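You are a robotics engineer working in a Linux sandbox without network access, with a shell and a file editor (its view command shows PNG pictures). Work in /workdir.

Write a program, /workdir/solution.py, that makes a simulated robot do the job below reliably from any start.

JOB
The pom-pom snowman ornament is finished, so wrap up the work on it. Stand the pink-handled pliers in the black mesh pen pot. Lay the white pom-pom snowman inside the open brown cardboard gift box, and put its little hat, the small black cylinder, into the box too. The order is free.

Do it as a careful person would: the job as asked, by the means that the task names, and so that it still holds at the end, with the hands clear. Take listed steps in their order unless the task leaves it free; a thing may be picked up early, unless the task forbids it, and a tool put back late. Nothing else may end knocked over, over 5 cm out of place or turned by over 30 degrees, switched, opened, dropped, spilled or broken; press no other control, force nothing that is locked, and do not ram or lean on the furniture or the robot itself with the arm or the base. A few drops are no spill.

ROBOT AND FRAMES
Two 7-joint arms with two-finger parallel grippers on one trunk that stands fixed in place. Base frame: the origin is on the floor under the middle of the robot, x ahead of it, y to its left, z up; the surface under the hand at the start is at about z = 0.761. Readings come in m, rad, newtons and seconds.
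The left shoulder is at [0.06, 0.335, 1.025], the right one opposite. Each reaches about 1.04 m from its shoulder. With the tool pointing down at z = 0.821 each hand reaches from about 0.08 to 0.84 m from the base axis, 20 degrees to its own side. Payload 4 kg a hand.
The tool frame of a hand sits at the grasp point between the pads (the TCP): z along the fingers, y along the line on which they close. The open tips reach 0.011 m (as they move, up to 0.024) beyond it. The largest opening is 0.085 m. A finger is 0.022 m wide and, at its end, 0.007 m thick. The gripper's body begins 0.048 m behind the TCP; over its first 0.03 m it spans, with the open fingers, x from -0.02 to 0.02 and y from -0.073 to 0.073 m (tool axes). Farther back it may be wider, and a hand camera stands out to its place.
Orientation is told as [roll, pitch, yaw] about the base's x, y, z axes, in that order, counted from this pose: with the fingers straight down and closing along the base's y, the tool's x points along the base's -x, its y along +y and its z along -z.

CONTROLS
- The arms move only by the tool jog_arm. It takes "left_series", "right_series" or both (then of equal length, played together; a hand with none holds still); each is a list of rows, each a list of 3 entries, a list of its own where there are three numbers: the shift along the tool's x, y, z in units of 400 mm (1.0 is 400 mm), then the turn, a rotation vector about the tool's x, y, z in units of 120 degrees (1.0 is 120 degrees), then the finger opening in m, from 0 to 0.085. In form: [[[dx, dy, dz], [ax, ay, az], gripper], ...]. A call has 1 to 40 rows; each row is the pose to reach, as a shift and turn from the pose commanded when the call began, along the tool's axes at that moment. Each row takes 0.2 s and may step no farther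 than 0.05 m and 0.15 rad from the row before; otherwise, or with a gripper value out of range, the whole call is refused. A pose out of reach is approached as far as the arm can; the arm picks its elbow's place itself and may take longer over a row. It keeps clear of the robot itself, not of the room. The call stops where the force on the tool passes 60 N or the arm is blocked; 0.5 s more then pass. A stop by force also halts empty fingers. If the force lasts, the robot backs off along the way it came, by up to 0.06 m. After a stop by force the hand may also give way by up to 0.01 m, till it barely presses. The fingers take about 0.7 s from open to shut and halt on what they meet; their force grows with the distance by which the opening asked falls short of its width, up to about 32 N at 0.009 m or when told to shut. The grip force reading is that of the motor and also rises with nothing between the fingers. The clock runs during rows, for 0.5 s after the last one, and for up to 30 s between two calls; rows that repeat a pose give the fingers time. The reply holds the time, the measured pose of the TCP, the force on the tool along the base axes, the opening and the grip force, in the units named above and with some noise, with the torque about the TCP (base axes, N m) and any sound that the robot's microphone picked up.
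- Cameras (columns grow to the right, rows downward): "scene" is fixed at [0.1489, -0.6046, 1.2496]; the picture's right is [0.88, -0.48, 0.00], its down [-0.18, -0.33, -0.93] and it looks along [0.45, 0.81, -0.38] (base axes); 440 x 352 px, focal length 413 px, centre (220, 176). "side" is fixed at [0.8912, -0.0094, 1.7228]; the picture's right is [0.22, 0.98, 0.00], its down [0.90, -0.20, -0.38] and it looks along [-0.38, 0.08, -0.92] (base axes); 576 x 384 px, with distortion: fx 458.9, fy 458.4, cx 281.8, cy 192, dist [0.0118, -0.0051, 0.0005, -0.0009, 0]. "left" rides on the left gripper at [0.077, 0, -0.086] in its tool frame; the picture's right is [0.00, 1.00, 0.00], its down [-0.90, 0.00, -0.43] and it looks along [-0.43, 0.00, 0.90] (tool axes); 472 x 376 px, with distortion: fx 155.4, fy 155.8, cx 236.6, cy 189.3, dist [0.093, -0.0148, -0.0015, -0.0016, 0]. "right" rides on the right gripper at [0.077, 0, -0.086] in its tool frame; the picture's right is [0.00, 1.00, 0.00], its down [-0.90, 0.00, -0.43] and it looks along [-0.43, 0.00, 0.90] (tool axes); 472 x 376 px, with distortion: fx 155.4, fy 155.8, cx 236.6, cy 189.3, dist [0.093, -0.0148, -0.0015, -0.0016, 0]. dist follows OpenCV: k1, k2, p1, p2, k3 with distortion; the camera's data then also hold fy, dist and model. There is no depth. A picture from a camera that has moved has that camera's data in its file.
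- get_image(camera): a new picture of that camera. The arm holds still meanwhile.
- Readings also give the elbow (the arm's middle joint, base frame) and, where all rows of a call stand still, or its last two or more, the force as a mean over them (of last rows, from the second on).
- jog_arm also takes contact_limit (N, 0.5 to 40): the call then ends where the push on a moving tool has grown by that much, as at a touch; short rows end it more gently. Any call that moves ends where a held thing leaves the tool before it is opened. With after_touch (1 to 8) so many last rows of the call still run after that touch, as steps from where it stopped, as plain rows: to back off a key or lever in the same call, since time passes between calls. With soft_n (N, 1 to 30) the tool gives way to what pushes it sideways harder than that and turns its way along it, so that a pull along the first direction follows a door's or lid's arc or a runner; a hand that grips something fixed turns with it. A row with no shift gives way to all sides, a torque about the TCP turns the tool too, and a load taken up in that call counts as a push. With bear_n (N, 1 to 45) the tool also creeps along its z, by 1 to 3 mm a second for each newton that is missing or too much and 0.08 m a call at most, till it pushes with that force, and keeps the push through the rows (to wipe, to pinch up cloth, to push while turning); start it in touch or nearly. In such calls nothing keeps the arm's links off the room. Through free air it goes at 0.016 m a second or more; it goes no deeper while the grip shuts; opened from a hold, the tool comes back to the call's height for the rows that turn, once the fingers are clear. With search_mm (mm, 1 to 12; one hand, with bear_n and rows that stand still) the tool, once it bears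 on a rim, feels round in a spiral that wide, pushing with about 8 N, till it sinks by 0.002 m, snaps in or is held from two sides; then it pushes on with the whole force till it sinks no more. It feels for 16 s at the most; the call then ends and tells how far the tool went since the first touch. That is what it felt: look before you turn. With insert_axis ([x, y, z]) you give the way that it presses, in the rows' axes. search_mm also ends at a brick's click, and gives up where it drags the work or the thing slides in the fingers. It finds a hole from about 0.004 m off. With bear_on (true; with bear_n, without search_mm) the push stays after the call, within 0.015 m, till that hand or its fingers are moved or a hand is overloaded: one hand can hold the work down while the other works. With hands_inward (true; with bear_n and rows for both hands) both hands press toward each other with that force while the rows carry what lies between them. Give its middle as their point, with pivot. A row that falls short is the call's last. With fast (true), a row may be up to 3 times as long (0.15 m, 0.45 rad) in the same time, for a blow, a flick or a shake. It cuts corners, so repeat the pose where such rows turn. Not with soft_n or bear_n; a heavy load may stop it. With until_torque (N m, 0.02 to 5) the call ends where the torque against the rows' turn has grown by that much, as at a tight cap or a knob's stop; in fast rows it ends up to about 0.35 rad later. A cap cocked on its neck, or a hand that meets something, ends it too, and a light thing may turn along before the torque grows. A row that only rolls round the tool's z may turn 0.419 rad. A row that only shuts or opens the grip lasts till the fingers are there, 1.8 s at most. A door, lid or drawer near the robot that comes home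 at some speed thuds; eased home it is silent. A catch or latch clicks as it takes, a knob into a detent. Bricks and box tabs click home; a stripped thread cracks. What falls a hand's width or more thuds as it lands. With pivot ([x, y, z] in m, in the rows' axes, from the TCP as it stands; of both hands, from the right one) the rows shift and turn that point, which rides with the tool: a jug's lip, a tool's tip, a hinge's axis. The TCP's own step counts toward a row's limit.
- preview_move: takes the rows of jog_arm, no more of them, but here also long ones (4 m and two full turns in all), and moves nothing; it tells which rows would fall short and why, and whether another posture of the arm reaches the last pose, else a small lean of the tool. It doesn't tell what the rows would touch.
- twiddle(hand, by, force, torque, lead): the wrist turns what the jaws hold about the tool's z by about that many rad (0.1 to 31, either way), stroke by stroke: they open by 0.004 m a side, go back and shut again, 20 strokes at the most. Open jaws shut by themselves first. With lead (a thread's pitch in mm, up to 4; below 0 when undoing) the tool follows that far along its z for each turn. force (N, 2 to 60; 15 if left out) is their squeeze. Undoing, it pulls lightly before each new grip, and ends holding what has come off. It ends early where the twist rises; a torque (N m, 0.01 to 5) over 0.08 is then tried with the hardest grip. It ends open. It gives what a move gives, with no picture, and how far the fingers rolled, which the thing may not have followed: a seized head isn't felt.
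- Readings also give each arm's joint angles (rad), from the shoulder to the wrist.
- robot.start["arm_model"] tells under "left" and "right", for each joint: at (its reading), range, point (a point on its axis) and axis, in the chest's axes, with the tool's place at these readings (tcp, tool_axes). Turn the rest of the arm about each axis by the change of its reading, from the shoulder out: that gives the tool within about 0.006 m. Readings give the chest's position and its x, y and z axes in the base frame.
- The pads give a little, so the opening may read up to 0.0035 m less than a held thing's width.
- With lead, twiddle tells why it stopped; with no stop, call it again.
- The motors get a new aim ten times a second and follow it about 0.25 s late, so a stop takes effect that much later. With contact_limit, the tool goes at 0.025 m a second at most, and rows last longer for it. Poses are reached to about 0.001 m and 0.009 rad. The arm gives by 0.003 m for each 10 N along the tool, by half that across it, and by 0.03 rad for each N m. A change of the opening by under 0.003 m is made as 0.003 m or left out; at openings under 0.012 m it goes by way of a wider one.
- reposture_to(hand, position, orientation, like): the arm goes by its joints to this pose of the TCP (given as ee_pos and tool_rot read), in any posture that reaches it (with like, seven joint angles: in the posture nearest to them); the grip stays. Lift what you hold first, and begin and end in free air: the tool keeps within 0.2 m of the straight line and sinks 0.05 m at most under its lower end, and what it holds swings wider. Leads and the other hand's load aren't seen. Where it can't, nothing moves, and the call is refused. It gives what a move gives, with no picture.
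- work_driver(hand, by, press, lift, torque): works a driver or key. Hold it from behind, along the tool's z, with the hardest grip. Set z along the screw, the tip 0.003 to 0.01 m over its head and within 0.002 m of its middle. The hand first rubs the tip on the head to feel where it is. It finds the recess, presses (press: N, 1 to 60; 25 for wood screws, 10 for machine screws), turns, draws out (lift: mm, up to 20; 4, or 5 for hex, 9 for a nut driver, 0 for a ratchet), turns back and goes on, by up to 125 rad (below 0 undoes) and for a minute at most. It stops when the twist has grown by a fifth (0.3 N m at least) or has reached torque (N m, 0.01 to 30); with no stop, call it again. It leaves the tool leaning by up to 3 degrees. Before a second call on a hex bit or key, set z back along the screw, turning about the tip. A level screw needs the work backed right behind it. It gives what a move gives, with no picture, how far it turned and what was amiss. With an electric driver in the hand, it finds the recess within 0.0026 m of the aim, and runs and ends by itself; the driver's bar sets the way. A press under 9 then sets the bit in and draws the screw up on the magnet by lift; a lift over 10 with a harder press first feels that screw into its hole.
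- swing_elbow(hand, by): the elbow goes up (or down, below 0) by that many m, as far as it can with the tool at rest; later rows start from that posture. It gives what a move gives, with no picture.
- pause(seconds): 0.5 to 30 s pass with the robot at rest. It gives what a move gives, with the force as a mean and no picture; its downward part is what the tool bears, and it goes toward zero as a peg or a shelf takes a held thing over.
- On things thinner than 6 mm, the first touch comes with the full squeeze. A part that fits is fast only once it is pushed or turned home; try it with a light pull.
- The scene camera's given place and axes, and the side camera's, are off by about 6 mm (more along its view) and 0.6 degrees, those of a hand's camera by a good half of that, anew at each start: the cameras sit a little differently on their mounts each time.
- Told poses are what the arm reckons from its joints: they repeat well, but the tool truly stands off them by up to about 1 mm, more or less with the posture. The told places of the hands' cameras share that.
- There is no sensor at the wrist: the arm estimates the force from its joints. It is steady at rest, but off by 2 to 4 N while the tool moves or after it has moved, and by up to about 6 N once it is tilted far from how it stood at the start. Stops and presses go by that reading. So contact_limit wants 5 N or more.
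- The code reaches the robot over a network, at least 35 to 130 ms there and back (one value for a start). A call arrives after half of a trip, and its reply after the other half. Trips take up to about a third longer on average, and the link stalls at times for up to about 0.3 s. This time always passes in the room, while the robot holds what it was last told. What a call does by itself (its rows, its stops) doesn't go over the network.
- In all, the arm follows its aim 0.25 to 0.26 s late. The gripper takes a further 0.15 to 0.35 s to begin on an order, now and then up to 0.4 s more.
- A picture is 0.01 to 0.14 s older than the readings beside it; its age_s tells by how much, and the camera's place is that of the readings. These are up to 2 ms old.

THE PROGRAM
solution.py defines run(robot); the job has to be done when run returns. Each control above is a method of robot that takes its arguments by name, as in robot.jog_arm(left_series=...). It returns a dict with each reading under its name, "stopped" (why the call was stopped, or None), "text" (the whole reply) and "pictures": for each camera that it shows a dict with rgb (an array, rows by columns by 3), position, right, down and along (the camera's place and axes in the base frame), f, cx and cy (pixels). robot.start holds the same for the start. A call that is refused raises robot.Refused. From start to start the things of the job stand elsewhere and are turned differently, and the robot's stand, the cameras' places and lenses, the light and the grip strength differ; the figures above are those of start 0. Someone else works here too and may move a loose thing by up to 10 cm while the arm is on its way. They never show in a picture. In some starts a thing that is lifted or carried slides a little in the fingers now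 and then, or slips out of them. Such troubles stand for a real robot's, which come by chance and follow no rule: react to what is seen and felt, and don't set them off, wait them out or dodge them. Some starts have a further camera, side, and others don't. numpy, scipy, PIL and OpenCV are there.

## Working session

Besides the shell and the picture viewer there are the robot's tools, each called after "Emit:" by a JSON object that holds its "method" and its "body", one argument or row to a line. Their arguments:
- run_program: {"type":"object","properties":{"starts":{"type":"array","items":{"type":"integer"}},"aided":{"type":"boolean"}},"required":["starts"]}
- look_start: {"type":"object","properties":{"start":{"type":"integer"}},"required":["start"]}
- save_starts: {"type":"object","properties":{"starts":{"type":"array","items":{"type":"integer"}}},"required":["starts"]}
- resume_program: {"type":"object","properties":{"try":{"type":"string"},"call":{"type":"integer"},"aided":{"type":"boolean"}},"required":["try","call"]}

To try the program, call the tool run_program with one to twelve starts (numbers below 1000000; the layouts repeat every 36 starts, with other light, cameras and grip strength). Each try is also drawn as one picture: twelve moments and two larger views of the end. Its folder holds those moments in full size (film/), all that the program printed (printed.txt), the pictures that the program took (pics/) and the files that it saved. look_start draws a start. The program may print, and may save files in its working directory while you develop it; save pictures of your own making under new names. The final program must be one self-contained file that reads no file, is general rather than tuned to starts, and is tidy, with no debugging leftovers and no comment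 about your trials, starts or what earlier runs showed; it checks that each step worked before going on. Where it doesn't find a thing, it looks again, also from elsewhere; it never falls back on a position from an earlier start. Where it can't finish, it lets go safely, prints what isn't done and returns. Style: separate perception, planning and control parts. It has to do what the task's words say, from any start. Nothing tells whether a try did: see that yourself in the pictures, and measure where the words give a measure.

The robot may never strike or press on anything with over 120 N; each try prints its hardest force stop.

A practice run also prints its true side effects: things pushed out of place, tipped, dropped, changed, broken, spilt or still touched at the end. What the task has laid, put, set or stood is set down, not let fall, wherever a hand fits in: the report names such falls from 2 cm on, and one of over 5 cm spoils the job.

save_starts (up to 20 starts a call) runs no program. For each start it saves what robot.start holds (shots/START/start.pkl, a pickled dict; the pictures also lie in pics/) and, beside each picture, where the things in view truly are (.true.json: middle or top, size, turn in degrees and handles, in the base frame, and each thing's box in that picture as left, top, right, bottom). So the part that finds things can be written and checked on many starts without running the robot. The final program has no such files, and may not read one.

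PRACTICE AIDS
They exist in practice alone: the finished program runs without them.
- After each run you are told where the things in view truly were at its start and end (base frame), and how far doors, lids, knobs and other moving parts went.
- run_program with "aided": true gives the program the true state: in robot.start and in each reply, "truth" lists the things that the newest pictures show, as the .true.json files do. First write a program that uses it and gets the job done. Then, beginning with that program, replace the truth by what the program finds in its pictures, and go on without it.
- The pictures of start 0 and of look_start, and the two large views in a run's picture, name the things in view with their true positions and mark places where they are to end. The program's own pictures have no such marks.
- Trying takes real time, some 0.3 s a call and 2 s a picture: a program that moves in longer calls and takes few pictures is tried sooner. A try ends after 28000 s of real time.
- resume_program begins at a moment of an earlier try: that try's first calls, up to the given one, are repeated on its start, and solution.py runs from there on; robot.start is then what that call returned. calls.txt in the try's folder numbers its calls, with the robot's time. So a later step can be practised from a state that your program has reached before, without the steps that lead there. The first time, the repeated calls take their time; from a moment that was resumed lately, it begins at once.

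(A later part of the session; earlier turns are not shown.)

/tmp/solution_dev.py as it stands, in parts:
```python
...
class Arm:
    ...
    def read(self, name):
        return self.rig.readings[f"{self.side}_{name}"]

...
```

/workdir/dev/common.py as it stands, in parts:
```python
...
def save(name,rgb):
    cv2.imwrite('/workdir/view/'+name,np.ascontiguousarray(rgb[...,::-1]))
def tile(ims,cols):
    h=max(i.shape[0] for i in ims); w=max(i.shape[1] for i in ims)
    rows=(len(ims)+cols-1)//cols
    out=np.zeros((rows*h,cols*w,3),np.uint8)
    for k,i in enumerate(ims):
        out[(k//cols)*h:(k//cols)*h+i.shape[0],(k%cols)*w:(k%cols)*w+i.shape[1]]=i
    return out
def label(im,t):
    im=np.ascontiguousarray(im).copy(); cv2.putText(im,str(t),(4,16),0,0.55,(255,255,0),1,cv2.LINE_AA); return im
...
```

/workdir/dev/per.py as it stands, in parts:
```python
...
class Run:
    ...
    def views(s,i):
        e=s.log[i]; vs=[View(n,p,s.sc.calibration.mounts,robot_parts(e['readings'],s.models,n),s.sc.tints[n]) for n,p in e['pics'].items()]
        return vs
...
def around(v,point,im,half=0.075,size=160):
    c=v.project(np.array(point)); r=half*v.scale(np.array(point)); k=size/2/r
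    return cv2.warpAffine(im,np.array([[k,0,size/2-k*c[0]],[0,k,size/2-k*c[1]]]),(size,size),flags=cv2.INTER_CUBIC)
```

```bash
cd /workdir && cat runs/032_start214/printed.txt | head -40; grep -n "" runs/032_start214/calls.log | sed -E 's/q \[[^]]*\] //' | sed -n '125,215p' | cut -c1-190
```

```text
Setback with the pliers: the left hand did not get through (stopped in row 7 (left hand): the held thing left the tool; the commanded pose is now the measured one).
Setback with the pliers: they lay badly and had to be drawn clear first.
Setback with the pliers: they lay badly and had to be drawn clear first.
Setback with the pliers: the left hand did not get through (out of reach).
Setback with the pliers: they lay badly and had to be drawn clear first.
Setback with the pliers: the left hand did not get through (out of reach).
Setback with the pliers: they lay badly and had to be drawn clear first.
Setback with the pliers: the left hand did not get through (out of reach).
Setback with the pliers: they lay badly and had to be drawn clear first.
Setback with the pliers: the left hand did not get through (out of reach).
Setback with the pliers: they lay badly and had to be drawn clear first.
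Setback with the pliers: the left hand did not get through (out of reach).
Setback with the pliers: they lay badly and had to be drawn clear first.
Setback with the pliers: the left hand did not get through (out of reach).
Setback with the pliers: it lay badly and had to be moved first.
Done: the hat into the box.
Done: the snowman into the box.
Done: the pliers into the pot.
t 363 looks 63 cpu 101 mem 331
125:204  l 12  [644, 190, 787] [1, -16, -61] F [8, 0, 15] w 0.0 18.8  
126:206 recover/rise l 7  [639, 190, 896] [0, -15, -60] F [0, 2, -1] w 0.0 18.4  
127:207 recover/rise l 1  [639, 190, 908] [0, -15, -60] F [-1, 0, -1] w 0.0 18.1  
128:   look 37 ['left', 'scene', 'side'] 
129:      search pliers 3 views ([769, 220, 766], 'tilt', 0, 'agree 0.64', 'spread', 20, '') true [755, 233, 766]
130:      plan pliers None 0.4s
131:      plan pliers None 0.5s
132:219  l 22  [721, 190, 907] [0, 15, 150] F [-2, 0, 0] w 0.0 17.8  
133:   look 38 ['left'] 
134:221  l 5  [721, 189, 824] [0, 15, 150] F [-1, 0, 0] w 0.0 17.9  
135:223  l 2 G [721, 190, 796] [0, 15, 150] F [1, 0, 1] w 0.0 14.9 stopped in row 2 (left hand): the force on the tool changed by as much as was asked; the commanded pose now lies on the row
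136:226  l 12  [645, 190, 787] [-1, 17, 150] F [9, 0, 13] w 0.0 18.3  
137:228 recover/rise l 7  [639, 190, 895] [0, 15, 150] F [-1, 0, 0] w 0.0 18.0  
138:229 recover/rise l 1  [639, 190, 906] [0, 15, 150] F [-1, 1, -1] w 0.0 18.1  
139:   look 39 ['left', 'scene', 'side'] 
140:      search pliers 3 views ([766, 218, 766], 'tilt', 0, 'agree 0.69', 'spread', 20, '') true [754, 232, 766]
141:      plan pliers None 0.5s
142:      plan pliers None 0.5s
143:237  l 2  [718, 188, 908] [0, 15, 150] F [-1, 0, -1] w 0.0 18.4  
144:   look 40 ['left'] 
145:239  l 5  [718, 187, 824] [0, 15, 150] F [0, 1, 0] w 0.0 18.9  
146:241  l 2 G [718, 189, 796] [0, 15, 150] F [-1, 1, 2] w 0.0 15.3 stopped in row 2 (left hand): the force on the tool changed by as much as was asked; the commanded pose now lies on the ro
147:244  l 12  [641, 190, 787] [-1, 17, 150] F [5, 0, 13] w 0.0 18.0  
148:246 recover/rise l 7  [635, 191, 896] [0, 15, 150] F [-1, 0, -2] w 0.0 18.2  
149:247 recover/rise l 1  [635, 191, 907] [0, 15, 150] F [-1, 1, -1] w 0.0 18.1  
150:   look 41 ['left', 'scene', 'side'] 
151:      search pliers 3 views ([763, 216, 766], 'tilt', 0, 'agree 0.70', 'spread', 20, '') true [752, 230, 766]
152:      plan pliers None 0.5s
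153:      plan pliers None 0.5s
154:259  l 22  [717, 189, 907] [0, -15, -60] F [-1, 2, -1] w 0.0 18.6  
155:   look 42 ['left'] 
156:261  l 5  [716, 190, 825] [0, -15, -60] F [-1, 0, 0] w 0.0 18.0  
157:263  l 2 G [716, 190, 796] [0, -15, -60] F [-2, 1, 2] w 0.0 18.6 stopped in row 2 (left hand): the force on the tool changed by as much as was asked; the commanded pose now lies on the r
158:266  l 12  [636, 192, 787] [1, -16, -60] F [7, 1, 13] w 0.0 18.4  
159:268 recover/rise l 7  [632, 192, 897] [0, -15, -60] F [-1, 0, -3] w 0.0 18.3  
160:269 recover/rise l 1  [631, 192, 907] [0, -15, -60] F [-1, 0, -2] w 0.0 19.0  
161:   look 43 ['left', 'scene', 'side'] 
162:      search pliers 3 views ([762, 216, 766], 'tilt', 0, 'agree 0.60', 'spread', 16, '') true [751, 230, 766]
163:      plan pliers None 0.5s
164:      plan pliers None 0.6s
165:277  l 3  [716, 189, 908] [0, -15, -60] F [1, 1, -1] w 0.0 17.9  
166:   look 44 ['left'] 
167:279  l 5  [716, 190, 824] [0, -15, -60] F [-1, 0, -2] w 0.0 18.3  
168:281  l 2 G [715, 188, 796] [0, -15, -60] F [0, 0, 0] w 0.0 18.7 stopped in row 2 (left hand): the force on the tool changed by as much as was asked; the commanded pose now lies on the ro
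169:284  l 12  [635, 191, 787] [1, -16, -60] F [6, 2, 12] w 0.0 18.3  
170:286 recover/rise l 7  [630, 190, 898] [0, -15, -60] F [0, 0, -2] w 0.0 18.5  
171:287 recover/rise l 1  [630, 190, 908] [0, -15, -60] F [-1, -1, -2] w 0.0 18.2  
172:   look 45 ['left', 'scene', 'side'] 
173:      search pliers 3 views ([750, 214, 766], 'tilt', 0, 'agree 0.64', 'spread', 20, '') true [737, 227, 766]
174:      plan pliers None 0.5s
175:      plan pliers ('left', 49, 'tilt', 21) 0.5s
176:296 pick l 15  [707, 186, 945] [0, 21, -154] F [-1, 2, -1] w 0.049 0.0  
177:   look 46 ['left'] 
178:      plan pliers ('left', 49, 'tilt', 28) 0.6s
179:299 pick l 2  [707, 184, 905] [0, 28, -154] F [0, 0, -1] w 0.049 0.0  
180:   look 47 ['left'] 
181:300 pick l 3  [706, 184, 846] [0, 28, -153] F [0, 1, 0] w 0.049 0.0  
182:   look 48 ['left'] 
183:302 pick l 1  [706, 184, 841] [0, 28, -153] F [-1, 2, 0] w 0.049 0.0  
184:304 pick l 3 G [706, 184, 786] [0, 28, -154] F [0, 1, 0] w 0.049 0.1  
185:   look 49 ['left'] 
186:307 pick l 1  [706, 185, 788] [0, 28, -154] F [2, 2, 2] w 0.0202 25.6  
187:309 pick/rise l 7  [706, 184, 907] [0, 28, -154] F [-1, 1, -3] w 0.0202 24.7  
188:   look 50 ['left'] load pliers seen True merit 0.42 slid 36 d[12, -2, -16] [-4, -32, 5]
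189:310 lay_down/rise l 3  [705, 184, 967] [0, 28, -154] F [-1, 2, -3] w 0.0202 25.0  
190:313 lay_down l 9  [719, 251, 965] [0, 28, -98] F [0, 0, -3] w 0.0202 24.5  
191:315 lay_down l 7  [718, 251, 840] [0, 28, -98] F [0, 1, -2] w 0.0202 24.5  
192:318 lay_down l 3 G [719, 252, 788] [0, 28, -98] F [0, 0, -1] w 0.0202 25.0  
193:319 lay_down/let_go l 1  [719, 252, 788] [-1, 28, -98] F [0, 1, -1] w 0.0493 0.0  
194:321 lay_down/rise l 6  [718, 252, 904] [0, 28, -98] F [1, -1, -2] w 0.0493 0.0  
195:   look 51 ['left', 'scene', 'side'] 
196:      search pliers 3 views ([725, 300, 766], 'tilt', 0, 'agree 0.57', '') true [715, 303, 766]
197:      plan pliers ('left', 70, 'tilt', 0) 1.2s
198:328 pick l 5  [729, 338, 938] [0, 0, -96] F [0, 1, -2] w 0.0698 0.0  
199:   look 52 ['left'] 
200:      plan pliers ('left', 70, 'tilt', 0) 1.2s
201:331 pick l 2  [730, 338, 897] [0, 0, -96] F [-1, 2, -2] w 0.0698 0.1  
202:   look 53 ['left'] 
203:332 pick l 3  [730, 338, 840] [0, 0, -96] F [0, 2, -1] w 0.0698 0.0  
204:   look 54 ['left'] 
205:333 pick l 1  [730, 338, 835] [0, 0, -96] F [-1, 2, -1] w 0.0698 0.1  
206:336 pick l 3 G [730, 337, 780] [0, 0, -96] F [-1, 2, 0] w 0.0698 0.0  
207:   look 55 ['left'] 
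208:338 pick l 1  [731, 338, 781] [0, 0, -96] F [-1, 1, 2] w 0.0544 24.9  
209:340 pick/rise l 7  [731, 338, 904] [0, 0, -95] F [-1, 0, -3] w 0.0544 24.7  
210:   look 56 ['left'] load pliers seen True merit 0.73 slid 0 d[0, 0, 0] [0, 0, 0]
211:344 place l 15  [656, 164, 988] [0, 40, 170] F [-1, 3, -1] w 0.0544 24.5  
212:   look 57 ['left', 'scene', 'side'] load pliers seen True merit 0.78 slid 0 d[0, 0, 0] [0, 0, 0]
213:348 place l 8  [775, 143, 1020] [1, 84, 171] F [1, 0, -2] w 0.0544 25.1  
214:   look 58 ['left', 'scene', 'side'] load pliers seen True merit 0.76 slid 0 d[0, 0, 0] [0, 0, 0]
215:350 place l 5  [774, 142, 987] [1, 84, 171] F [0, 1, 0] w 0.0544 24.6  
```

```bash
cd /workdir && ls runs/032_start214 && cat > /tmp/a.py <<'E'
exec(open('/workdir/dev/per.py').read())
R=Run('032_start214')
ims=[]
for i in (33,34,35,36,37,38,44,45):
    for v in R.views(i):
        if v.name=='left':
            ims.append(label(around(v,[0.76,0.22,0.77],v.rgb,0.16,330),str(i)))
save('a.png',tile(ims,4))
E
python /tmp/a.py; grep -n "" runs/032_start214/calls.log | sed -E 's/q \[[^]]*\] //' | sed -n '100,125p' | cut -c1-150
```

```text
calls.log
calls.txt
fault.log
film
film.png
log.pkl
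pics
printed.txt
solution.py
100:   look 32 ['left'] 
101:163  l 5  [764, 212, 825] [0, -15, -60] F [-1, 0, 0] w 0.0 18.5  
102:166  l 2 G [764, 211, 796] [0, -15, -60] F [-1, 0, 0] w 0.0 18.0 stopped in row 2 (left hand): the force on the tool changed by as much as was ask
103:169  l 12  [681, 187, 787] [1, -15, -60] F [2, 2, 8] w 0.0 18.2  
104:171 recover/rise l 7  [680, 186, 903] [0, -15, -60] F [-1, 0, 0] w 0.0 18.1  
105:   look 33 ['left', 'scene', 'side'] 
106:      search pliers 3 views ([769, 220, 766], 'tilt', 0, 'agree 0.68', 'spread', 20, '') true [756, 234, 766]
107:      plan pliers None 0.4s
108:      plan pliers None 0.4s
109:178 rise l 1  [680, 186, 907] [0, -15, -60] F [0, 0, 0] w 0.0 18.5  
110:179  l 2  [723, 192, 907] [0, -15, -60] F [-2, 1, -1] w 0.0 18.9  
111:   look 34 ['left'] 
112:181  l 5  [724, 191, 825] [0, -15, -60] F [-1, -1, 1] w 0.0 18.5  
113:183  l 2 G [723, 192, 796] [0, -15, -60] F [-2, 0, 1] w 0.0 18.2 stopped in row 2 (left hand): the force on the tool changed by as much as was ask
114:186  l 12  [642, 192, 787] [1, -16, -60] F [5, 0, 10] w 0.0 18.4  
115:188 recover/rise l 7  [638, 191, 899] [0, -15, -60] F [-1, 1, -2] w 0.0 18.2  
116:189 recover/rise l 1  [638, 191, 907] [0, -15, -60] F [-1, 0, -1] w 0.0 18.6  
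117:   look 35 ['left', 'scene', 'side'] 
118:      search pliers 3 views ([769, 220, 766], 'tilt', 0, 'agree 0.63', 'spread', 20, '') true [756, 233, 766]
119:      plan pliers None 0.5s
120:      plan pliers None 0.5s
121:197  l 3  [724, 192, 906] [0, -15, -60] F [-2, 0, 0] w 0.0 18.5  
122:   look 36 ['left'] 
123:199  l 5  [724, 190, 824] [0, -15, -60] F [-1, 0, -1] w 0.0 18.4  
124:201  l 2 G [724, 193, 796] [0, -15, -60] F [-1, 0, 1] w 0.0 18.6 stopped in row 2 (left hand): the force on the tool changed by as much as was ask
125:204  l 12  [644, 190, 787] [1, -16, -61] F [8, 0, 15] w 0.0 18.8  
```

View /workdir/view/a.png

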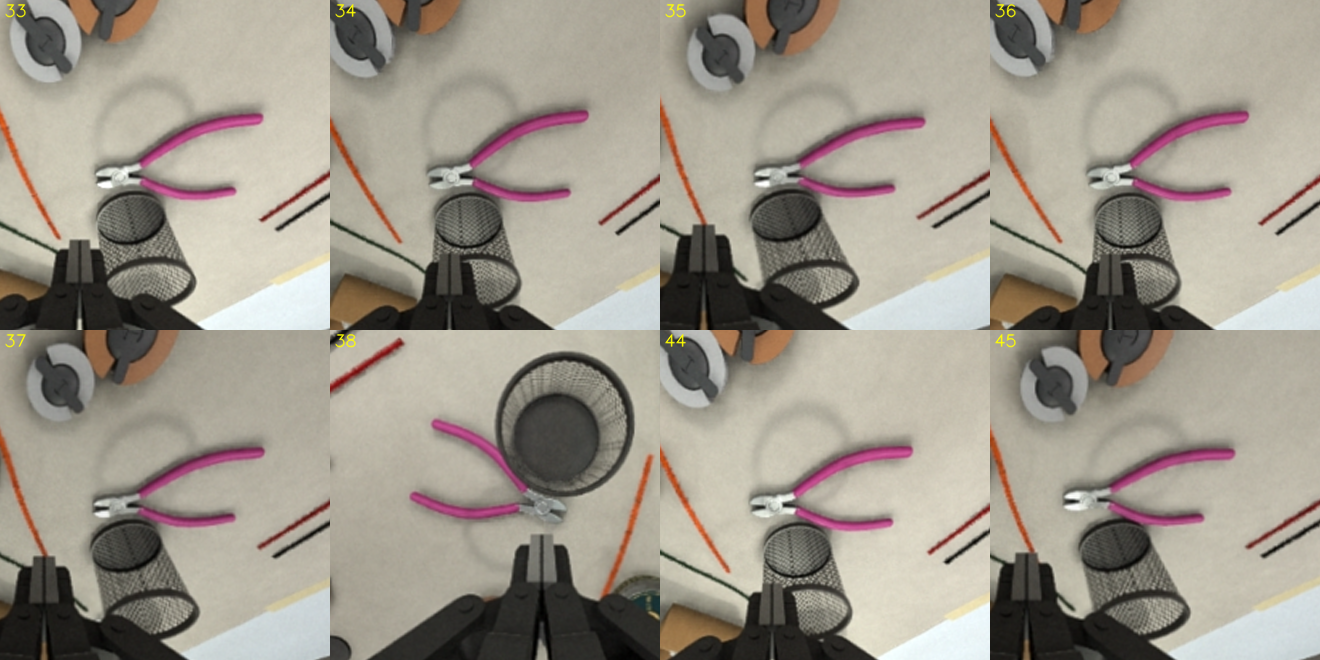

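```bash
cd /workdir && cat src/00_head.py src/10_geometry.py; cat dev/plantest.py | head -50
```

```text
"""Wrap up the snowman ornament: hat and snowman into the gift box, pliers into the pen pot.

Parts: geometry (frames, shapes, kinematics), perception (pictures to poses),
planning (poses to grasps and set-downs), control (motions) and the job itself.
All poses are 4 x 4 matrices in the base frame, lengths in m, angles in rad.
"""
import copy
import functools
import itertools
import zlib
from dataclasses import dataclass, replace

import cv2
import numpy as np
from scipy import optimize
from scipy.spatial.transform import Rotation

cv2.setNumThreads(1)

# ======================================================================================
# Geometry
# ======================================================================================

TABLE_Z = 0.761
SAFE_Z = TABLE_Z + 0.120    # over everything that stands on the table
FULL_OPENING = 0.085
SIDES = {"left": 1, "right": -1}
UP = np.array([0.0, 0.0, 1.0])
DEG = np.pi / 180

BOX_SIZE = np.array([0.125, 0.085, 0.070])      # frame: middle of the underside, x lengthwise
BOX_WALL, BOX_FLOOR = 0.003, 0.004
POT_RADIUS, POT_HEIGHT, POT_FLOOR = 0.040, 0.098, 0.004     # frame: middle of the underside
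HAT_RADIUS, HAT_HEIGHT = 0.0125, 0.022          # frame: its middle
BALL_CENTRES = np.array([[0, 0, 0], [0.046, 0, -0.005]])    # snowman: body, head
BALL_RADII = np.array([0.026, 0.021])
FLUFF = 0.003                                   # loose yarn around each ball
NOSE = np.array([0.044, -0.004, 0.019])
HANDLE_RADIUS = 0.0045                          # pliers' frame: tip of the jaws, handles along -x
HANDLE_LINE = np.array([[-0.050, 0.006], [-0.0685, 0.0136], [-0.0885, 0.0203], [-0.1085, 0.0224],
                        [-0.1285, 0.0205], [-0.149, 0.0155]])
PLIERS_PIVOT = np.array([-0.0225, 0.0, 0.0])


def frame(position=(0, 0, 0), rotation=np.eye(3)):
    """A pose, or a stack of poses."""
    pose = np.zeros(np.broadcast_shapes(np.shape(position)[:-1], rotation.shape[:-2]) + (4, 4))
    pose[..., :3, :3], pose[..., :3, 3], pose[..., 3, 3] = rotation, position, 1
    return pose


def carry(pose, points):
    """Points of a frame, expressed in its parent; pose may be a stack of poses."""
    moved = np.asarray(points) @ np.swapaxes(pose[..., :3, :3], -1, -2)
    return moved + (pose[:3, 3] if pose.ndim == 2 else pose[:, None, :3, 3])


def in_batches(measure, poses, points):
    """A measure of some points of a frame in each of many poses, taken a few at a time to spare memory."""
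    return np.concatenate([measure(carry(batch, points)) for batch in np.array_split(poses, len(poses) // 64 + 1)])


def shifted(pose, shift):
    return frame(pose[..., :3, 3] + shift, pose[..., :3, :3])


def raised(pose, rise):
    return shifted(pose, np.multiply.outer(rise, UP))


def lowest(pose, points):
    """The height of the lowest of some points of a frame."""
    return (pose[..., 2, :3] @ points.T).min(axis=-1) + pose[..., 2, 3]


def turn(vector):
    return Rotation.from_rotvec(vector).as_matrix()


def yaw_pitch_roll(yaw, pitch, roll):
    return Rotation.from_euler("ZYX", np.stack(np.broadcast_arrays(yaw, pitch, roll), axis=-1)).as_matrix()


def turn_vector(rotation):
    return Rotation.from_matrix(rotation).as_rotvec()


def level(angle):
    """The horizontal unit vector with this heading."""
    return np.stack([np.cos(angle), np.sin(angle), np.zeros_like(angle)], axis=-1)


def heading(vector):
    return np.arctan2(vector[..., 1], vector[..., 0])


def dot(a, b):
    return np.sum(a * b, axis=-1)


def wrap(angle):
    return (angle + np.pi) % (2 * np.pi) - np.pi


def lean(angle, toward):
    """The turn that swings a downward axis by an angle toward a heading."""
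    return turn(angle * level(toward - np.pi / 2))


def hand_down(camera_heading, pitch=0.0, roll=0.0):
    """Tool axes with the fingers down and the camera on the side of a heading; pitch swings them to that side."""
    return yaw_pitch_roll(camera_heading, -pitch, np.pi + roll)


def gap_between(a, b):
    """Distance and angle between two poses."""
    return (np.linalg.norm(a[:3, 3] - b[:3, 3]),
            np.linalg.norm(turn_vector(a[:3, :3].T @ b[:3, :3])))


def combinations(*choices):
    return np.array(list(itertools.product(*choices)), float)


def cuboid(xs, ys, zs):
    return combinations(xs, ys, zs)


def circle(radius, z=0.0, count=24):
    angles = np.linspace(0, 2 * np.pi, count, endpoint=False)
    return np.c_[radius * np.cos(angles), radius * np.sin(angles), np.full(count, z)]


def cylinder(radius, bottom, top, count=24):
    return np.r_[circle(radius, bottom, count), circle(radius, top, count)]


def sphere(radius, count=120):
    z = np.linspace(-1, 1, count)
    angles = np.arange(count) * np.pi * (3 - np.sqrt(5))
    return radius * np.c_[np.sqrt(1 - z * z) * np.cos(angles), np.sqrt(1 - z * z) * np.sin(angles), z]


def tip_reach(opening):
    """How far the fingertips stand beyond the TCP; they move on an arc."""
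    return np.sqrt(0.0575 ** 2 - (opening / 2 - 0.0055) ** 2) - 0.033


def finger_sections(opening):
    """The links of one finger and half of the palm: (half width in x, outline in tool y, z)."""
    pad = np.array([opening / 2, tip_reach(opening)])
    elbow, crank = pad + [0.026, -0.051], np.array([0.062, pad[1] - 0.098])
    knuckle, root = pad + [0.008, -0.044], np.array([0.013, -0.077])
    across = np.array([0.006, 0.0])
    return [
        (0.011, pad + [[0, 0], [0.008, 0], [0.0145, -0.012], [0.0145, -0.040], [0, -0.040]]),
        (0.0135, pad + [[0, -0.040], [0.0145, -0.039], [0.027, -0.043], [0.032, -0.051], [0, -0.051]]),
        (0.0135, np.array([elbow - across, elbow + across, crank + across, crank - across])),
        (0.0195, np.array([knuckle + [0, 0.005], knuckle + across, root + across, root - across,
                           knuckle - across])),
        (0.020, np.array([[0, -0.048], [0.024, -0.048], [0.042, -0.080], [0, -0.080]])),
    ]


def gripper_parts(opening):
    """Convex parts of fingers and palm in the tool frame."""
    return [np.array([[x, side * y, z] for x in (-half, half) for y, z in outline])
            for side in (1, -1) for half, outline in finger_sections(opening)]


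WRIST_PARTS = [cylinder(0.043, -0.140, -0.080, 12), cylinder(0.047, -0.350, -0.140, 12),
               cuboid((0.035, 0.105), (-0.025, 0.025), (-0.125, -0.075))]


@functools.cache
def hand_points(opening, spacing=0.005):
    """Points on the outside of the whole hand in the tool frame."""
    points = []
    for half, outline in finger_sections(opening):
        for a, b in zip(outline, np.roll(outline, -1, axis=0)):
            count = int(np.ceil(np.linalg.norm(b - a) / spacing))
            for y, z in np.linspace(a, b, count, endpoint=False):
                points.append(cuboid((-half, 0, half), (-y, y), (z,)))
    points += [circle(0.040 if z > -0.14 else 0.047, z, 12) for z in np.arange(-0.09, -0.36, -0.03)]
    points.append(cuboid(np.linspace(0.06, 0.105, 4), (-0.025, 0, 0.025), (-0.125, -0.075)))
    return np.concatenate(points)


class Kinematics:
    """One arm's joints, from the model that the robot tells at the start."""

    STRETCH = 0.728     # farthest comfortable distance from the shoulder to the wrist

    def __init__(self, start, side):
        model = start["arm_model"][side]
        chest = frame(start["chest position"], np.array(start["chest axes"]).T)
        self.rest, self.limits = np.array(model["at"]), np.array(model["range"])
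        self.points = carry(chest, model["point"])
        self.axes = np.array(model["axis"]) @ chest[:3, :3].T
        self.axes /= np.linalg.norm(self.axes, axis=1, keepdims=True)
        tool_axes = Rotation.from_matrix(np.array(model["tool_axes"]).T).as_matrix()
        self.tool = chest @ frame(model["tcp"], tool_axes)
        self.shoulder = self.points[1]
        self.hand_length = (self.tool[:3, 3] - self.points[5]) @ self.tool[:3, 2]
        self.upper_arm, self.forearm = np.linalg.norm(np.diff(self.points[1::2], axis=0), axis=1)
        self.spin = self.axes[0, 2]

    def chain(self, joints):
        """The tool pose, and each joint's point and axis."""
        rotation, shift = np.eye(3), np.zeros(3)
        points, axes = np.empty((7, 3)), np.empty((7, 3))
        for i, step in enumerate(turn(self.axes * (joints - self.rest)[:, None])):
            points[i], axes[i] = rotation @ self.points[i] + shift, rotation @ self.axes[i]
            rotation = rotation @ step
            shift = points[i] - rotation @ self.points[i]
        return frame(shift, rotation) @ self.tool, points, axes

    def wrist(self, poses):
        """The wrist's place as seen from the shoulder."""
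        return poses[..., :3, 3] - self.hand_length * poses[..., :3, 2] - self.shoulder

    def stretch(self, poses):
        return np.linalg.norm(self.wrist(poses), axis=-1)

    def within_reach(self, pose):
        """The pose, drawn in level toward the shoulder as far as the arm needs."""
        wrist = self.wrist(pose)
        excess = np.hypot(*wrist[:2]) - np.sqrt(max(self.STRETCH ** 2 - wrist[2] ** 2, 0))
        return shifted(pose, -max(excess, 0) * level(heading(wrist)))

    def wrist_angles(self, poses):
        """The last three joints' angles when the elbow stands straight over the line from shoulder to wrist."""
        wrist = self.wrist(poses)
        stretch = np.linalg.norm(wrist, axis=-1, keepdims=True)
        dip = np.arccos(np.clip((self.forearm ** 2 + stretch ** 2 - self.upper_arm ** 2)
                                / (2 * self.forearm * stretch), -1, 1))
        normal = level(heading(wrist) + np.pi / 2)
        forearm = (np.cos(dip) * wrist + np.sin(dip) * np.cross(normal, wrist)) / stretch
        hinge = np.cross(forearm, poses[..., :3, 2])
        hinge *= np.where(dot(hinge, normal) < 0, -1, 1)[..., None] / np.linalg.norm(hinge, axis=-1, keepdims=True)
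        return (np.arctan2(dot(np.cross(normal, hinge), forearm), dot(normal, hinge)),
                np.arctan2(dot(np.cross(forearm, poses[..., :3, 2]), hinge), dot(forearm, poses[..., :3, 2])),
                np.arctan2(dot(poses[..., :3, 0], hinge), -dot(poses[..., :3, 1], hinge)))

    def solve(self, pose):
        """Joint angles with the elbow up that put the tool at a pose, or None."""
        if self.stretch(pose) > self.STRETCH + 0.004:
            return None
        wrist = self.wrist(pose)
        bend = 2 * np.arccos(min(np.linalg.norm(wrist) / (self.upper_arm + self.forearm), 0.99))
        slope = np.arctan2(np.hypot(wrist[0], wrist[1]), wrist[2]) - 0.43 * bend
        twist, flex, roll = self.wrist_angles(pose)
        joints = np.array([self.spin * heading(wrist), slope, 0, bend, -self.spin * twist, flex, self.spin * roll])
        for _ in range(60):
            tool, points, axes = self.chain(joints)
            error = np.r_[pose[:3, 3] - tool[:3, 3], 0.3 * turn_vector(pose[:3, :3] @ tool[:3, :3].T)]
            if np.linalg.norm(error) < 5e-4:
                return joints if abs(joints[2]) < 0.5 else None
            jacobian = np.r_[np.cross(axes, tool[:3, 3] - points).T, 0.3 * axes.T]
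            step = jacobian.T @ np.linalg.solve(jacobian @ jacobian.T + 1e-4 * np.eye(6), error)
            joints = np.clip(joints + step * min(1, 0.3 / np.abs(step).max()),
                             self.limits[:, 0] + 0.08, self.limits[:, 1] - 0.08)
        return None


def tool_pose(readings, side):
    rotation = Rotation.from_euler("xyz", readings[side + "_tool_rot"]).as_matrix()
    return frame(readings[side + "_ee_pos"], rotation @ hand_down(np.pi))


exec(open('/workdir/dev/per.py').read())
from multiprocessing import Pool
cv2.setNumThreads(1)
def tilt(t): return np.arccos(-t[2,2])/DEG
def one(s):
    st=common.load(s); T=common.truth(s); out=[]
    sc=Scene(st['pictures'],{k:Kinematics(st,k) for k in SIDES}); sc.add(st['pictures'],st)
    for n in KINDS:
        if NAMES[n] in T: sc.poses[n]=true_pose(n,T)
    for n in CONTAINERS:
        if n not in sc.poses or CONTAINERS[n] not in sc.poses: out.append(n[:3]+' unseen'); continue
        t=time.time(); sd=SET_DOWNS[CONTAINERS[n]](sc,n); g=plan_grasp(sc,n,list(SIDES),sd)
        if g is None: out.append(n[:3]+' NONE'); continue
        c,tool=sd.best(sc.models[g.side],g); pick=g.tool(sc.poses[n]); sc.poses[n]=tool@g.in_hand
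        loc=np.linalg.inv(sc.poses[CONTAINERS[n]])@sc.poses[n]
        out.append('%s %s%s %.1f t%.0f/%.0f (%d,%d,%d) %.0fs'%(n[:3],g.side[0],'H'*(g.grip==HEAD_GRIP)+'F'*int(n=='pliers' and g.in_hand[0,0]>0),c,tilt(pick),tilt(tool),*(1e3*loc[:3,3]),time.time()-t))
    return '%2d '%s+' | '.join(out)
for r in Pool(2).imap(one,[int(a) for a in sys.argv[1:]] or range(36)): print(r,flush=True)
```

```bash
cd /workdir && cat src/22_fit.py
```

```text
@dataclass
class Kind:
    """What a thing looks like: convex parts in its own frame, by colour cue; the first cue is the main one."""
    layers: dict
    solid: list             # convex parts that a hand has to keep clear of
    rest: float             # height of its frame over what it lies on
    headings: np.ndarray
    covers: tuple           # cues of what may stand in front of it
    enough: float = 0.5     # the least agreement at which it counts as found
    badge: float = 0.4      # how much of the agreement hangs on the second cue
    spread: float = 0.0     # the angle by which the pliers stand open
    meshed: bool = False    # whether half-transparent walls join its parts

    @property
    def points(self):
        return np.concatenate(self.solid)

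    @property
    def middle(self):
        return (self.points.min(axis=0) + self.points.max(axis=0)) / 2


def handle_parts(spread):
    lines = [(np.c_[HANDLE_LINE * [1, side], np.zeros(len(HANDLE_LINE))] - PLIERS_PIVOT) @ turn(side * spread / 2 * UP)
             + PLIERS_PIVOT for side in (1, -1)]
    bead = sphere(HANDLE_RADIUS, 30)
    return [np.r_[a + bead, b + bead] for line in lines for a, b in zip(line, line[1:])]


def pliers_kind(spread):
    handles = handle_parts(spread)
    return Kind({"pink": handles, "black": [PLIERS_JAWS]}, handles + [PLIERS_HEAD, PLIERS_JAWS],
                PLIERS_HEAD[:, 2].max(), np.arange(0, 360, 10) * DEG, ("brown", "red"), 0.50, spread=spread)


def standing_pliers_kind(spread):
    """The ends of the handles, which show over the rim of the pot."""
    ends = [part for part in handle_parts(spread) if part[:, 0].mean() < -0.09]
    return Kind({"pink": ends}, ends, 0.0, np.arange(0, 360, 30) * DEG, ("red",), 0.40, spread=spread)


def rim_parts():
    rings = np.stack([circle(radius, z, 16) for radius in (POT_RADIUS - 0.003, POT_RADIUS)
                      for z in (POT_HEIGHT - 0.005, POT_HEIGHT)], axis=1)
    return list(np.concatenate([rings, np.roll(rings, 1, axis=0)], axis=1))


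def wall_parts():
    (x, y), heights = BOX_SIZE[:2] / 2, (0, BOX_SIZE[2])
    return [wall for side in (1, -1) for wall in (cuboid((side * x, side * (x - BOX_WALL)), (-y, y), heights),
                                                  cuboid((-x, x), (side * y, side * (y - BOX_WALL)), heights))]


def ball_parts(fluff):
    return [centre + sphere(radius + fluff) for centre, radius in zip(BALL_CENTRES, BALL_RADII)]


HAT_PART = cylinder(HAT_RADIUS, -HAT_HEIGHT / 2, HAT_HEIGHT / 2)
POT_BASE = cylinder(POT_RADIUS, 0, POT_FLOOR)
PLIERS_HEAD = cuboid((-0.047, -0.015), (-0.010, 0.010), (-0.005, 0.005))
PLIERS_JAWS = np.r_[PLIERS_HEAD[4:], cuboid((0,), (-0.003, 0.003), (-0.003, 0.003))]
FLAT_DISC = cylinder(0.019, 0, 0.002)
YARN_RADIUS = 0.046
YARN_BALL = sphere(YARN_RADIUS)
ROUND = np.zeros(1)
KINDS = {
    "box": Kind({"brown": [np.concatenate(wall_parts())]}, wall_parts(),
                0.0, np.arange(0, 180, 15) * DEG, ("fluffy", "red", "black", "pink"), 0.60),
    "pot": Kind({"mesh": [POT_BASE], "wire": rim_parts()}, [POT_BASE] + rim_parts(),
                0.0, ROUND, ("brown", "red", "pink"), 0.42, badge=0.8, meshed=True),
    "pliers": pliers_kind(0.0),
    "snowman": Kind({"fluffy": ball_parts(FLUFF), "orange": [NOSE + sphere(0.004, 30)]}, ball_parts(0),
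                    BALL_RADII[0], np.arange(0, 360, 20) * DEG, ("gaudy", "glare"), 0.38, badge=0.3),
    "hat": Kind({"black": [HAT_PART]}, [HAT_PART], HAT_HEIGHT / 2, ROUND, ("brown", "red", "pink"), 0.50),
}
FORMS = {name: [kind] for name, kind in KINDS.items()}
FORMS["pliers"] += [pliers_kind(spread) for spread in np.arange(4, 39, 4) * DEG]
YARN = Kind({"woolly": [YARN_BALL]}, [YARN_BALL], YARN_RADIUS, ROUND, ("brown", "red", "glare"))
LOOKALIKES = {"hat": Kind({"black": [FLAT_DISC]}, [FLAT_DISC], 0.0, ROUND, KINDS["hat"].covers), "snowman": YARN}
IN_POT = [standing_pliers_kind(spread) for spread in np.arange(0, 17, 4) * DEG]
IN_BOX = {
    "hat": replace(KINDS["hat"], covers=()),
    "snowman": replace(KINDS["snowman"], layers={"pale": ball_parts(FLUFF)}, covers=(), enough=0.45),
}
BOX_OPENING = cuboid(*np.outer(BOX_SIZE[:2] / 2 - BOX_WALL, (-1, 1)), BOX_SIZE[2:])
CONTAINERS = {"hat": "box", "snowman": "box", "pliers": "pot"}


def silhouette(outlines, shape):
    """The share of each pixel that convex point sets cover."""
    mask = np.zeros(shape, np.uint8)
    for points in np.int32(np.rint(outlines * 16)):
        cv2.fillConvexPoly(mask, cv2.convexHull(points), 255, cv2.LINE_AA, 4)
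    return mask / np.float32(255)


def uncovered(view, kind):
    """Where a view would show this kind of thing if it were there."""
    return view.clear * (1 - view.cue(*kind.covers))


class Patch:
    """The part of a view around a thing, ready for comparing poses of that thing with it."""

    def __init__(self, view, kind, pose):
        self.view, self.kind = view, kind
        self.parts = {cue: np.array(parts) for cue, parts in kind.layers.items()}
        pixels = view.project(carry(pose, kind.points))
        self.scale = view.scale(carry(pose, kind.middle))
        margin, size = 0.03 * self.scale + 3, np.array(view.shape[::-1])
        self.corner = np.clip(pixels.min(axis=0) - margin, 0, size - 2).astype(int)
        end = np.clip(pixels.max(axis=0) + margin, self.corner + 2, size).astype(int)
        window = np.s_[self.corner[1]:end[1], self.corner[0]:end[0]]
        self.clear, in_sight = np.float32(view.clear[window]), uncovered(view, kind)[window]
        found = {cue: view.cue(cue)[window] for cue in self.parts}
        self.pros = {cue: found[cue] * self.clear for cue in self.parts}
        self.cons = {cue: (1 - found[cue]) * in_sight for cue in self.parts}
        self.gains = {cue: blur(self.pros[cue] - self.cons[cue], 1.2) for cue in self.parts}

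    def _outlines(self, pose, cue):
        return self.view.project(carry(pose, self.parts[cue])) - self.corner

    def score(self, pose):
        """Pixels that speak for a pose, less those that speak against it."""
        return sum(np.vdot(silhouette(self._outlines(pose, cue), gain.shape), gain)
                   for cue, gain in self.gains.items())

    def belies(self, pose):
        """Whether a good part of the thing's place is in sight and shows little of its main colour."""
        cue = next(iter(self.parts))
        inside = silhouette(self._outlines(pose, cue), self.clear.shape)
        return np.vdot(inside, self.cons[cue] - 3 * self.pros[cue]) > 0.2 * inside.sum()

    def _nudged(self, outlines, cue):
        """Outlines shifted by the pixel or two that a camera's place may be off."""
        gain = self.gains[cue]
        scores = cv2.matchTemplate(np.pad(gain, 2), silhouette(outlines, gain.shape), cv2.TM_CCORR)
        return outlines + np.subtract(cv2.minMaxLoc(scores)[3], 2)

    def judge(self, pose):
        """How much of the thing is in sight, and how well its colours fill its outline and end there."""
        sights, contrasts, badge = [], [], self.kind.badge
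        walls = self.view.project(carry(pose, self.kind.points))[None] - self.corner
        walls = silhouette(walls[:int(self.kind.meshed)], self.clear.shape)
        for cue, pros in self.pros.items():
            outlines = self._nudged(self._outlines(pose, cue), cue)
            inside = silhouette(outlines, self.clear.shape)
            core = inside * blur(inside, 1.2) ** 3
            around = (cv2.dilate(inside, disc(max(2.5, 0.008 * self.scale)))
                      * (1 - cv2.dilate(np.maximum(inside, walls), disc(1))))
            framed = np.mean((outlines >= 0).all(axis=-1) & (outlines < self.clear.shape[::-1]).all(axis=-1))
            seen, seen_around = np.vdot(core, pros + self.cons[cue]), np.vdot(around, self.clear)
            sights.append(framed * seen / (core.sum() + 0.1))
            contrasts.append(np.vdot(core, pros) / (seen + 0.1) - np.vdot(around, pros) / (seen_around + 1))
        if len(sights) == 1:
            return sights[0], contrasts[0]
        return sights[0] * (1 - badge * (1 - sights[1])), contrasts[0] * (1 - badge * sights[1] * (1 - contrasts[1]))


SLIDE, RISE, LOOSE = [0, 1, 5], [0, 1, 2, 5], [0, 1, 2, 3, 4, 5]    # of three shifts and three turns
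BETWEEN_PADS = [0, 2, 4]


def fit(kind, views, pose, free=SLIDE, about=None, stiffness=0.01):
    """The pose nearby at which the thing's outline suits the views best.

    It is free to shift and turn along some axes of a frame, by default upright ones at its middle.
    """
    patches = [patch for patch in (Patch(view, kind, pose) for view in views) if patch.clear.any()]
    about = frame(carry(pose, kind.middle)) if about is None else about
    relative, reach = np.linalg.inv(about) @ pose, np.ptp(kind.points, axis=0).max() / 2
    free = [axis for axis in free if axis < 3 or len(kind.headings) > 1]

    def posed(values):
        step = np.zeros(6)
        step[free] = values
        return about @ frame(step[:3], turn(step[3:] / reach)) @ relative

    def cost(values):
        moved = posed(values)
        return np.sum(stiffness * (1000 * values) ** 2) - sum(patch.score(moved) for patch in patches)

    values = np.zeros(len(free))
    for size in (0.006, 0.002):
        simplex = values + size * np.r_[np.zeros((1, len(free))), np.eye(len(free))]
        values = optimize.minimize(cost, values, method="Nelder-Mead",
                                   options=dict(initial_simplex=simplex, xatol=size / 8, fatol=np.inf)).x
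    return posed(values)


def evidence(kind, views, pose):
    return sum(Patch(view, kind, pose).score(pose) for view in views)


def fit_form(forms, kind, views, pose, free=SLIDE):
    """Like fit, for a thing that has several forms; gives the form that suits best and its pose."""
    pose = fit(kind, views, pose, free)
    for _ in forms[1:]:
        best = max(forms, key=lambda form: evidence(form, views, pose) * (1 - 0.3 * form.spread))
        if best is kind:
            break
        kind, pose = best, fit(best, views, pose, free)
    return kind, pose


def right_way_round(kind, views, pose):
    """Form and pose of the pliers; their handles look much the same when they are turned end for end."""
    turned = pose @ frame([2 * HANDLE_LINE[3, 0], 0, 0], turn(np.pi * UP))
    finds = (kind, pose), fit_form(FORMS["pliers"], KINDS["pliers"], views, turned)
    return max(finds, key=lambda find: evidence(find[0], views, find[1]))


def fit_held(name, views, tool, expected):
    """Like fit, for a thing between the pads; the heavy jaws of the pliers may have swung far down."""
    kind = KINDS[name]
    if name != "pliers":
        return fit(kind, views, expected, BETWEEN_PADS, tool, stiffness=1.0)
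    hinge, swings = tool @ frame(0.008 * UP), np.arange(-60, 61, 5)
    poses = hinge @ frame(rotation=turn(np.outer(swings * DEG, [0, 1, 0]))) @ np.linalg.inv(hinge) @ expected
    scores = [evidence(kind, views, pose) for pose in poses] - np.abs(swings)
    return fit(kind, views, poses[np.argmax(scores)], LOOSE, hinge, stiffness=np.array([2, 1, 2, 0.3, 0.3, 0.3]))


def displacement(kind, before, after):
    """How far a thing's points lie apart in two poses, on average."""
    return np.linalg.norm(carry(after, kind.points) - carry(before, kind.points), axis=1).mean()


def agreement(kind, views, pose):
    """From 0 to 1: how well the views that have the thing in sight bear out this pose."""
    patches = [Patch(view, kind, pose) for view in views]
    sight, contrast = np.reshape([patch.judge(pose) for patch in patches], (-1, 2)).T
    weights = sight ** 2 * np.minimum([patch.scale / 500 for patch in patches], 1) ** 2
    return np.sum(weights * contrast) / (np.sum(weights) + 0.05)


def witnesses(kind, views, pose):
    """From how many viewpoints a thing is seen in this pose."""
    verdicts = {view: Patch(view, kind, pose).judge(pose) for view in views}
    return len(distinct([view for view, (sight, contrast) in verdicts.items()
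                         if sight > 0.4 and contrast > 0.6 * kind.enough], 0.10))


def shows_both_balls(views, pose):
    """Whether head and body of a snowman each look fluffy in one view at least."""
    cores = [(centre + sphere(0.8 * radius))[None] for centre, radius in zip(carry(pose, BALL_CENTRES), BALL_RADII)]
    return all(any(view.sample(view.cue("fluffy") * view.clear, core).mean() > 0.6 for view in views)
               for core in cores)


def consensus(views, cue, plane, kind=None):
    """The mean of a cue over the views that see each point of a plane, sharper views counting more."""
    total, seen = 0, 0
    for view in views:
        weight = np.minimum(view.focal[0] / np.maximum(view.depth(plane), 0.05) / 500, 1.5) ** 2
        found = view.cue(cue) * view.clear
        total = total + weight * view.sample(found, plane)
        seen = seen + weight * view.sample(np.maximum(found, uncovered(view, kind)) if kind else view.clear, plane)
    return np.float32(total / (seen + 0.2))


def guesses(kind, views, base, count):
    """The likeliest poses of a thing that lies at a height, found by its outline from above."""
    grid, half = Grid(*WORK_AREA, 0.003), 40
    poses = [frame(UP * (base + kind.rest), turn(angle * UP)) @ frame(kind.middle * [-1, -1, 0])
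             for angle in kind.headings]
    scores = np.zeros((len(poses),) + grid.shape, np.float32)
    for weight, (cue, parts) in zip((1.0, 0.25), kind.layers.items()):
        found = consensus(views, cue, grid.plane(base + kind.rest + np.mean(parts, axis=(0, 1))[2]), kind)
        for score, pose in zip(scores, poses):
            inside = silhouette(carry(pose, parts)[..., 1::-1] / grid.cell + half, (2 * half + 1,) * 2)
            around = cv2.dilate(inside, disc(4)) - cv2.dilate(inside, disc(1))
            score += weight * cv2.filter2D(found, -1, inside / inside.sum() - around / around.sum())
    results = []
    for _ in range(count):
        k, i, j = np.unravel_index(scores.argmax(), scores.shape)
        results.append(shifted(poses[k], np.r_[grid.xy[i, j], 0]))
        alike = np.abs(wrap(kind.headings - kind.headings[k])) < 60 * DEG
        scores[alike, max(i - 10, 0):i + 11, max(j - 10, 0):j + 11] = -1
    return results
```

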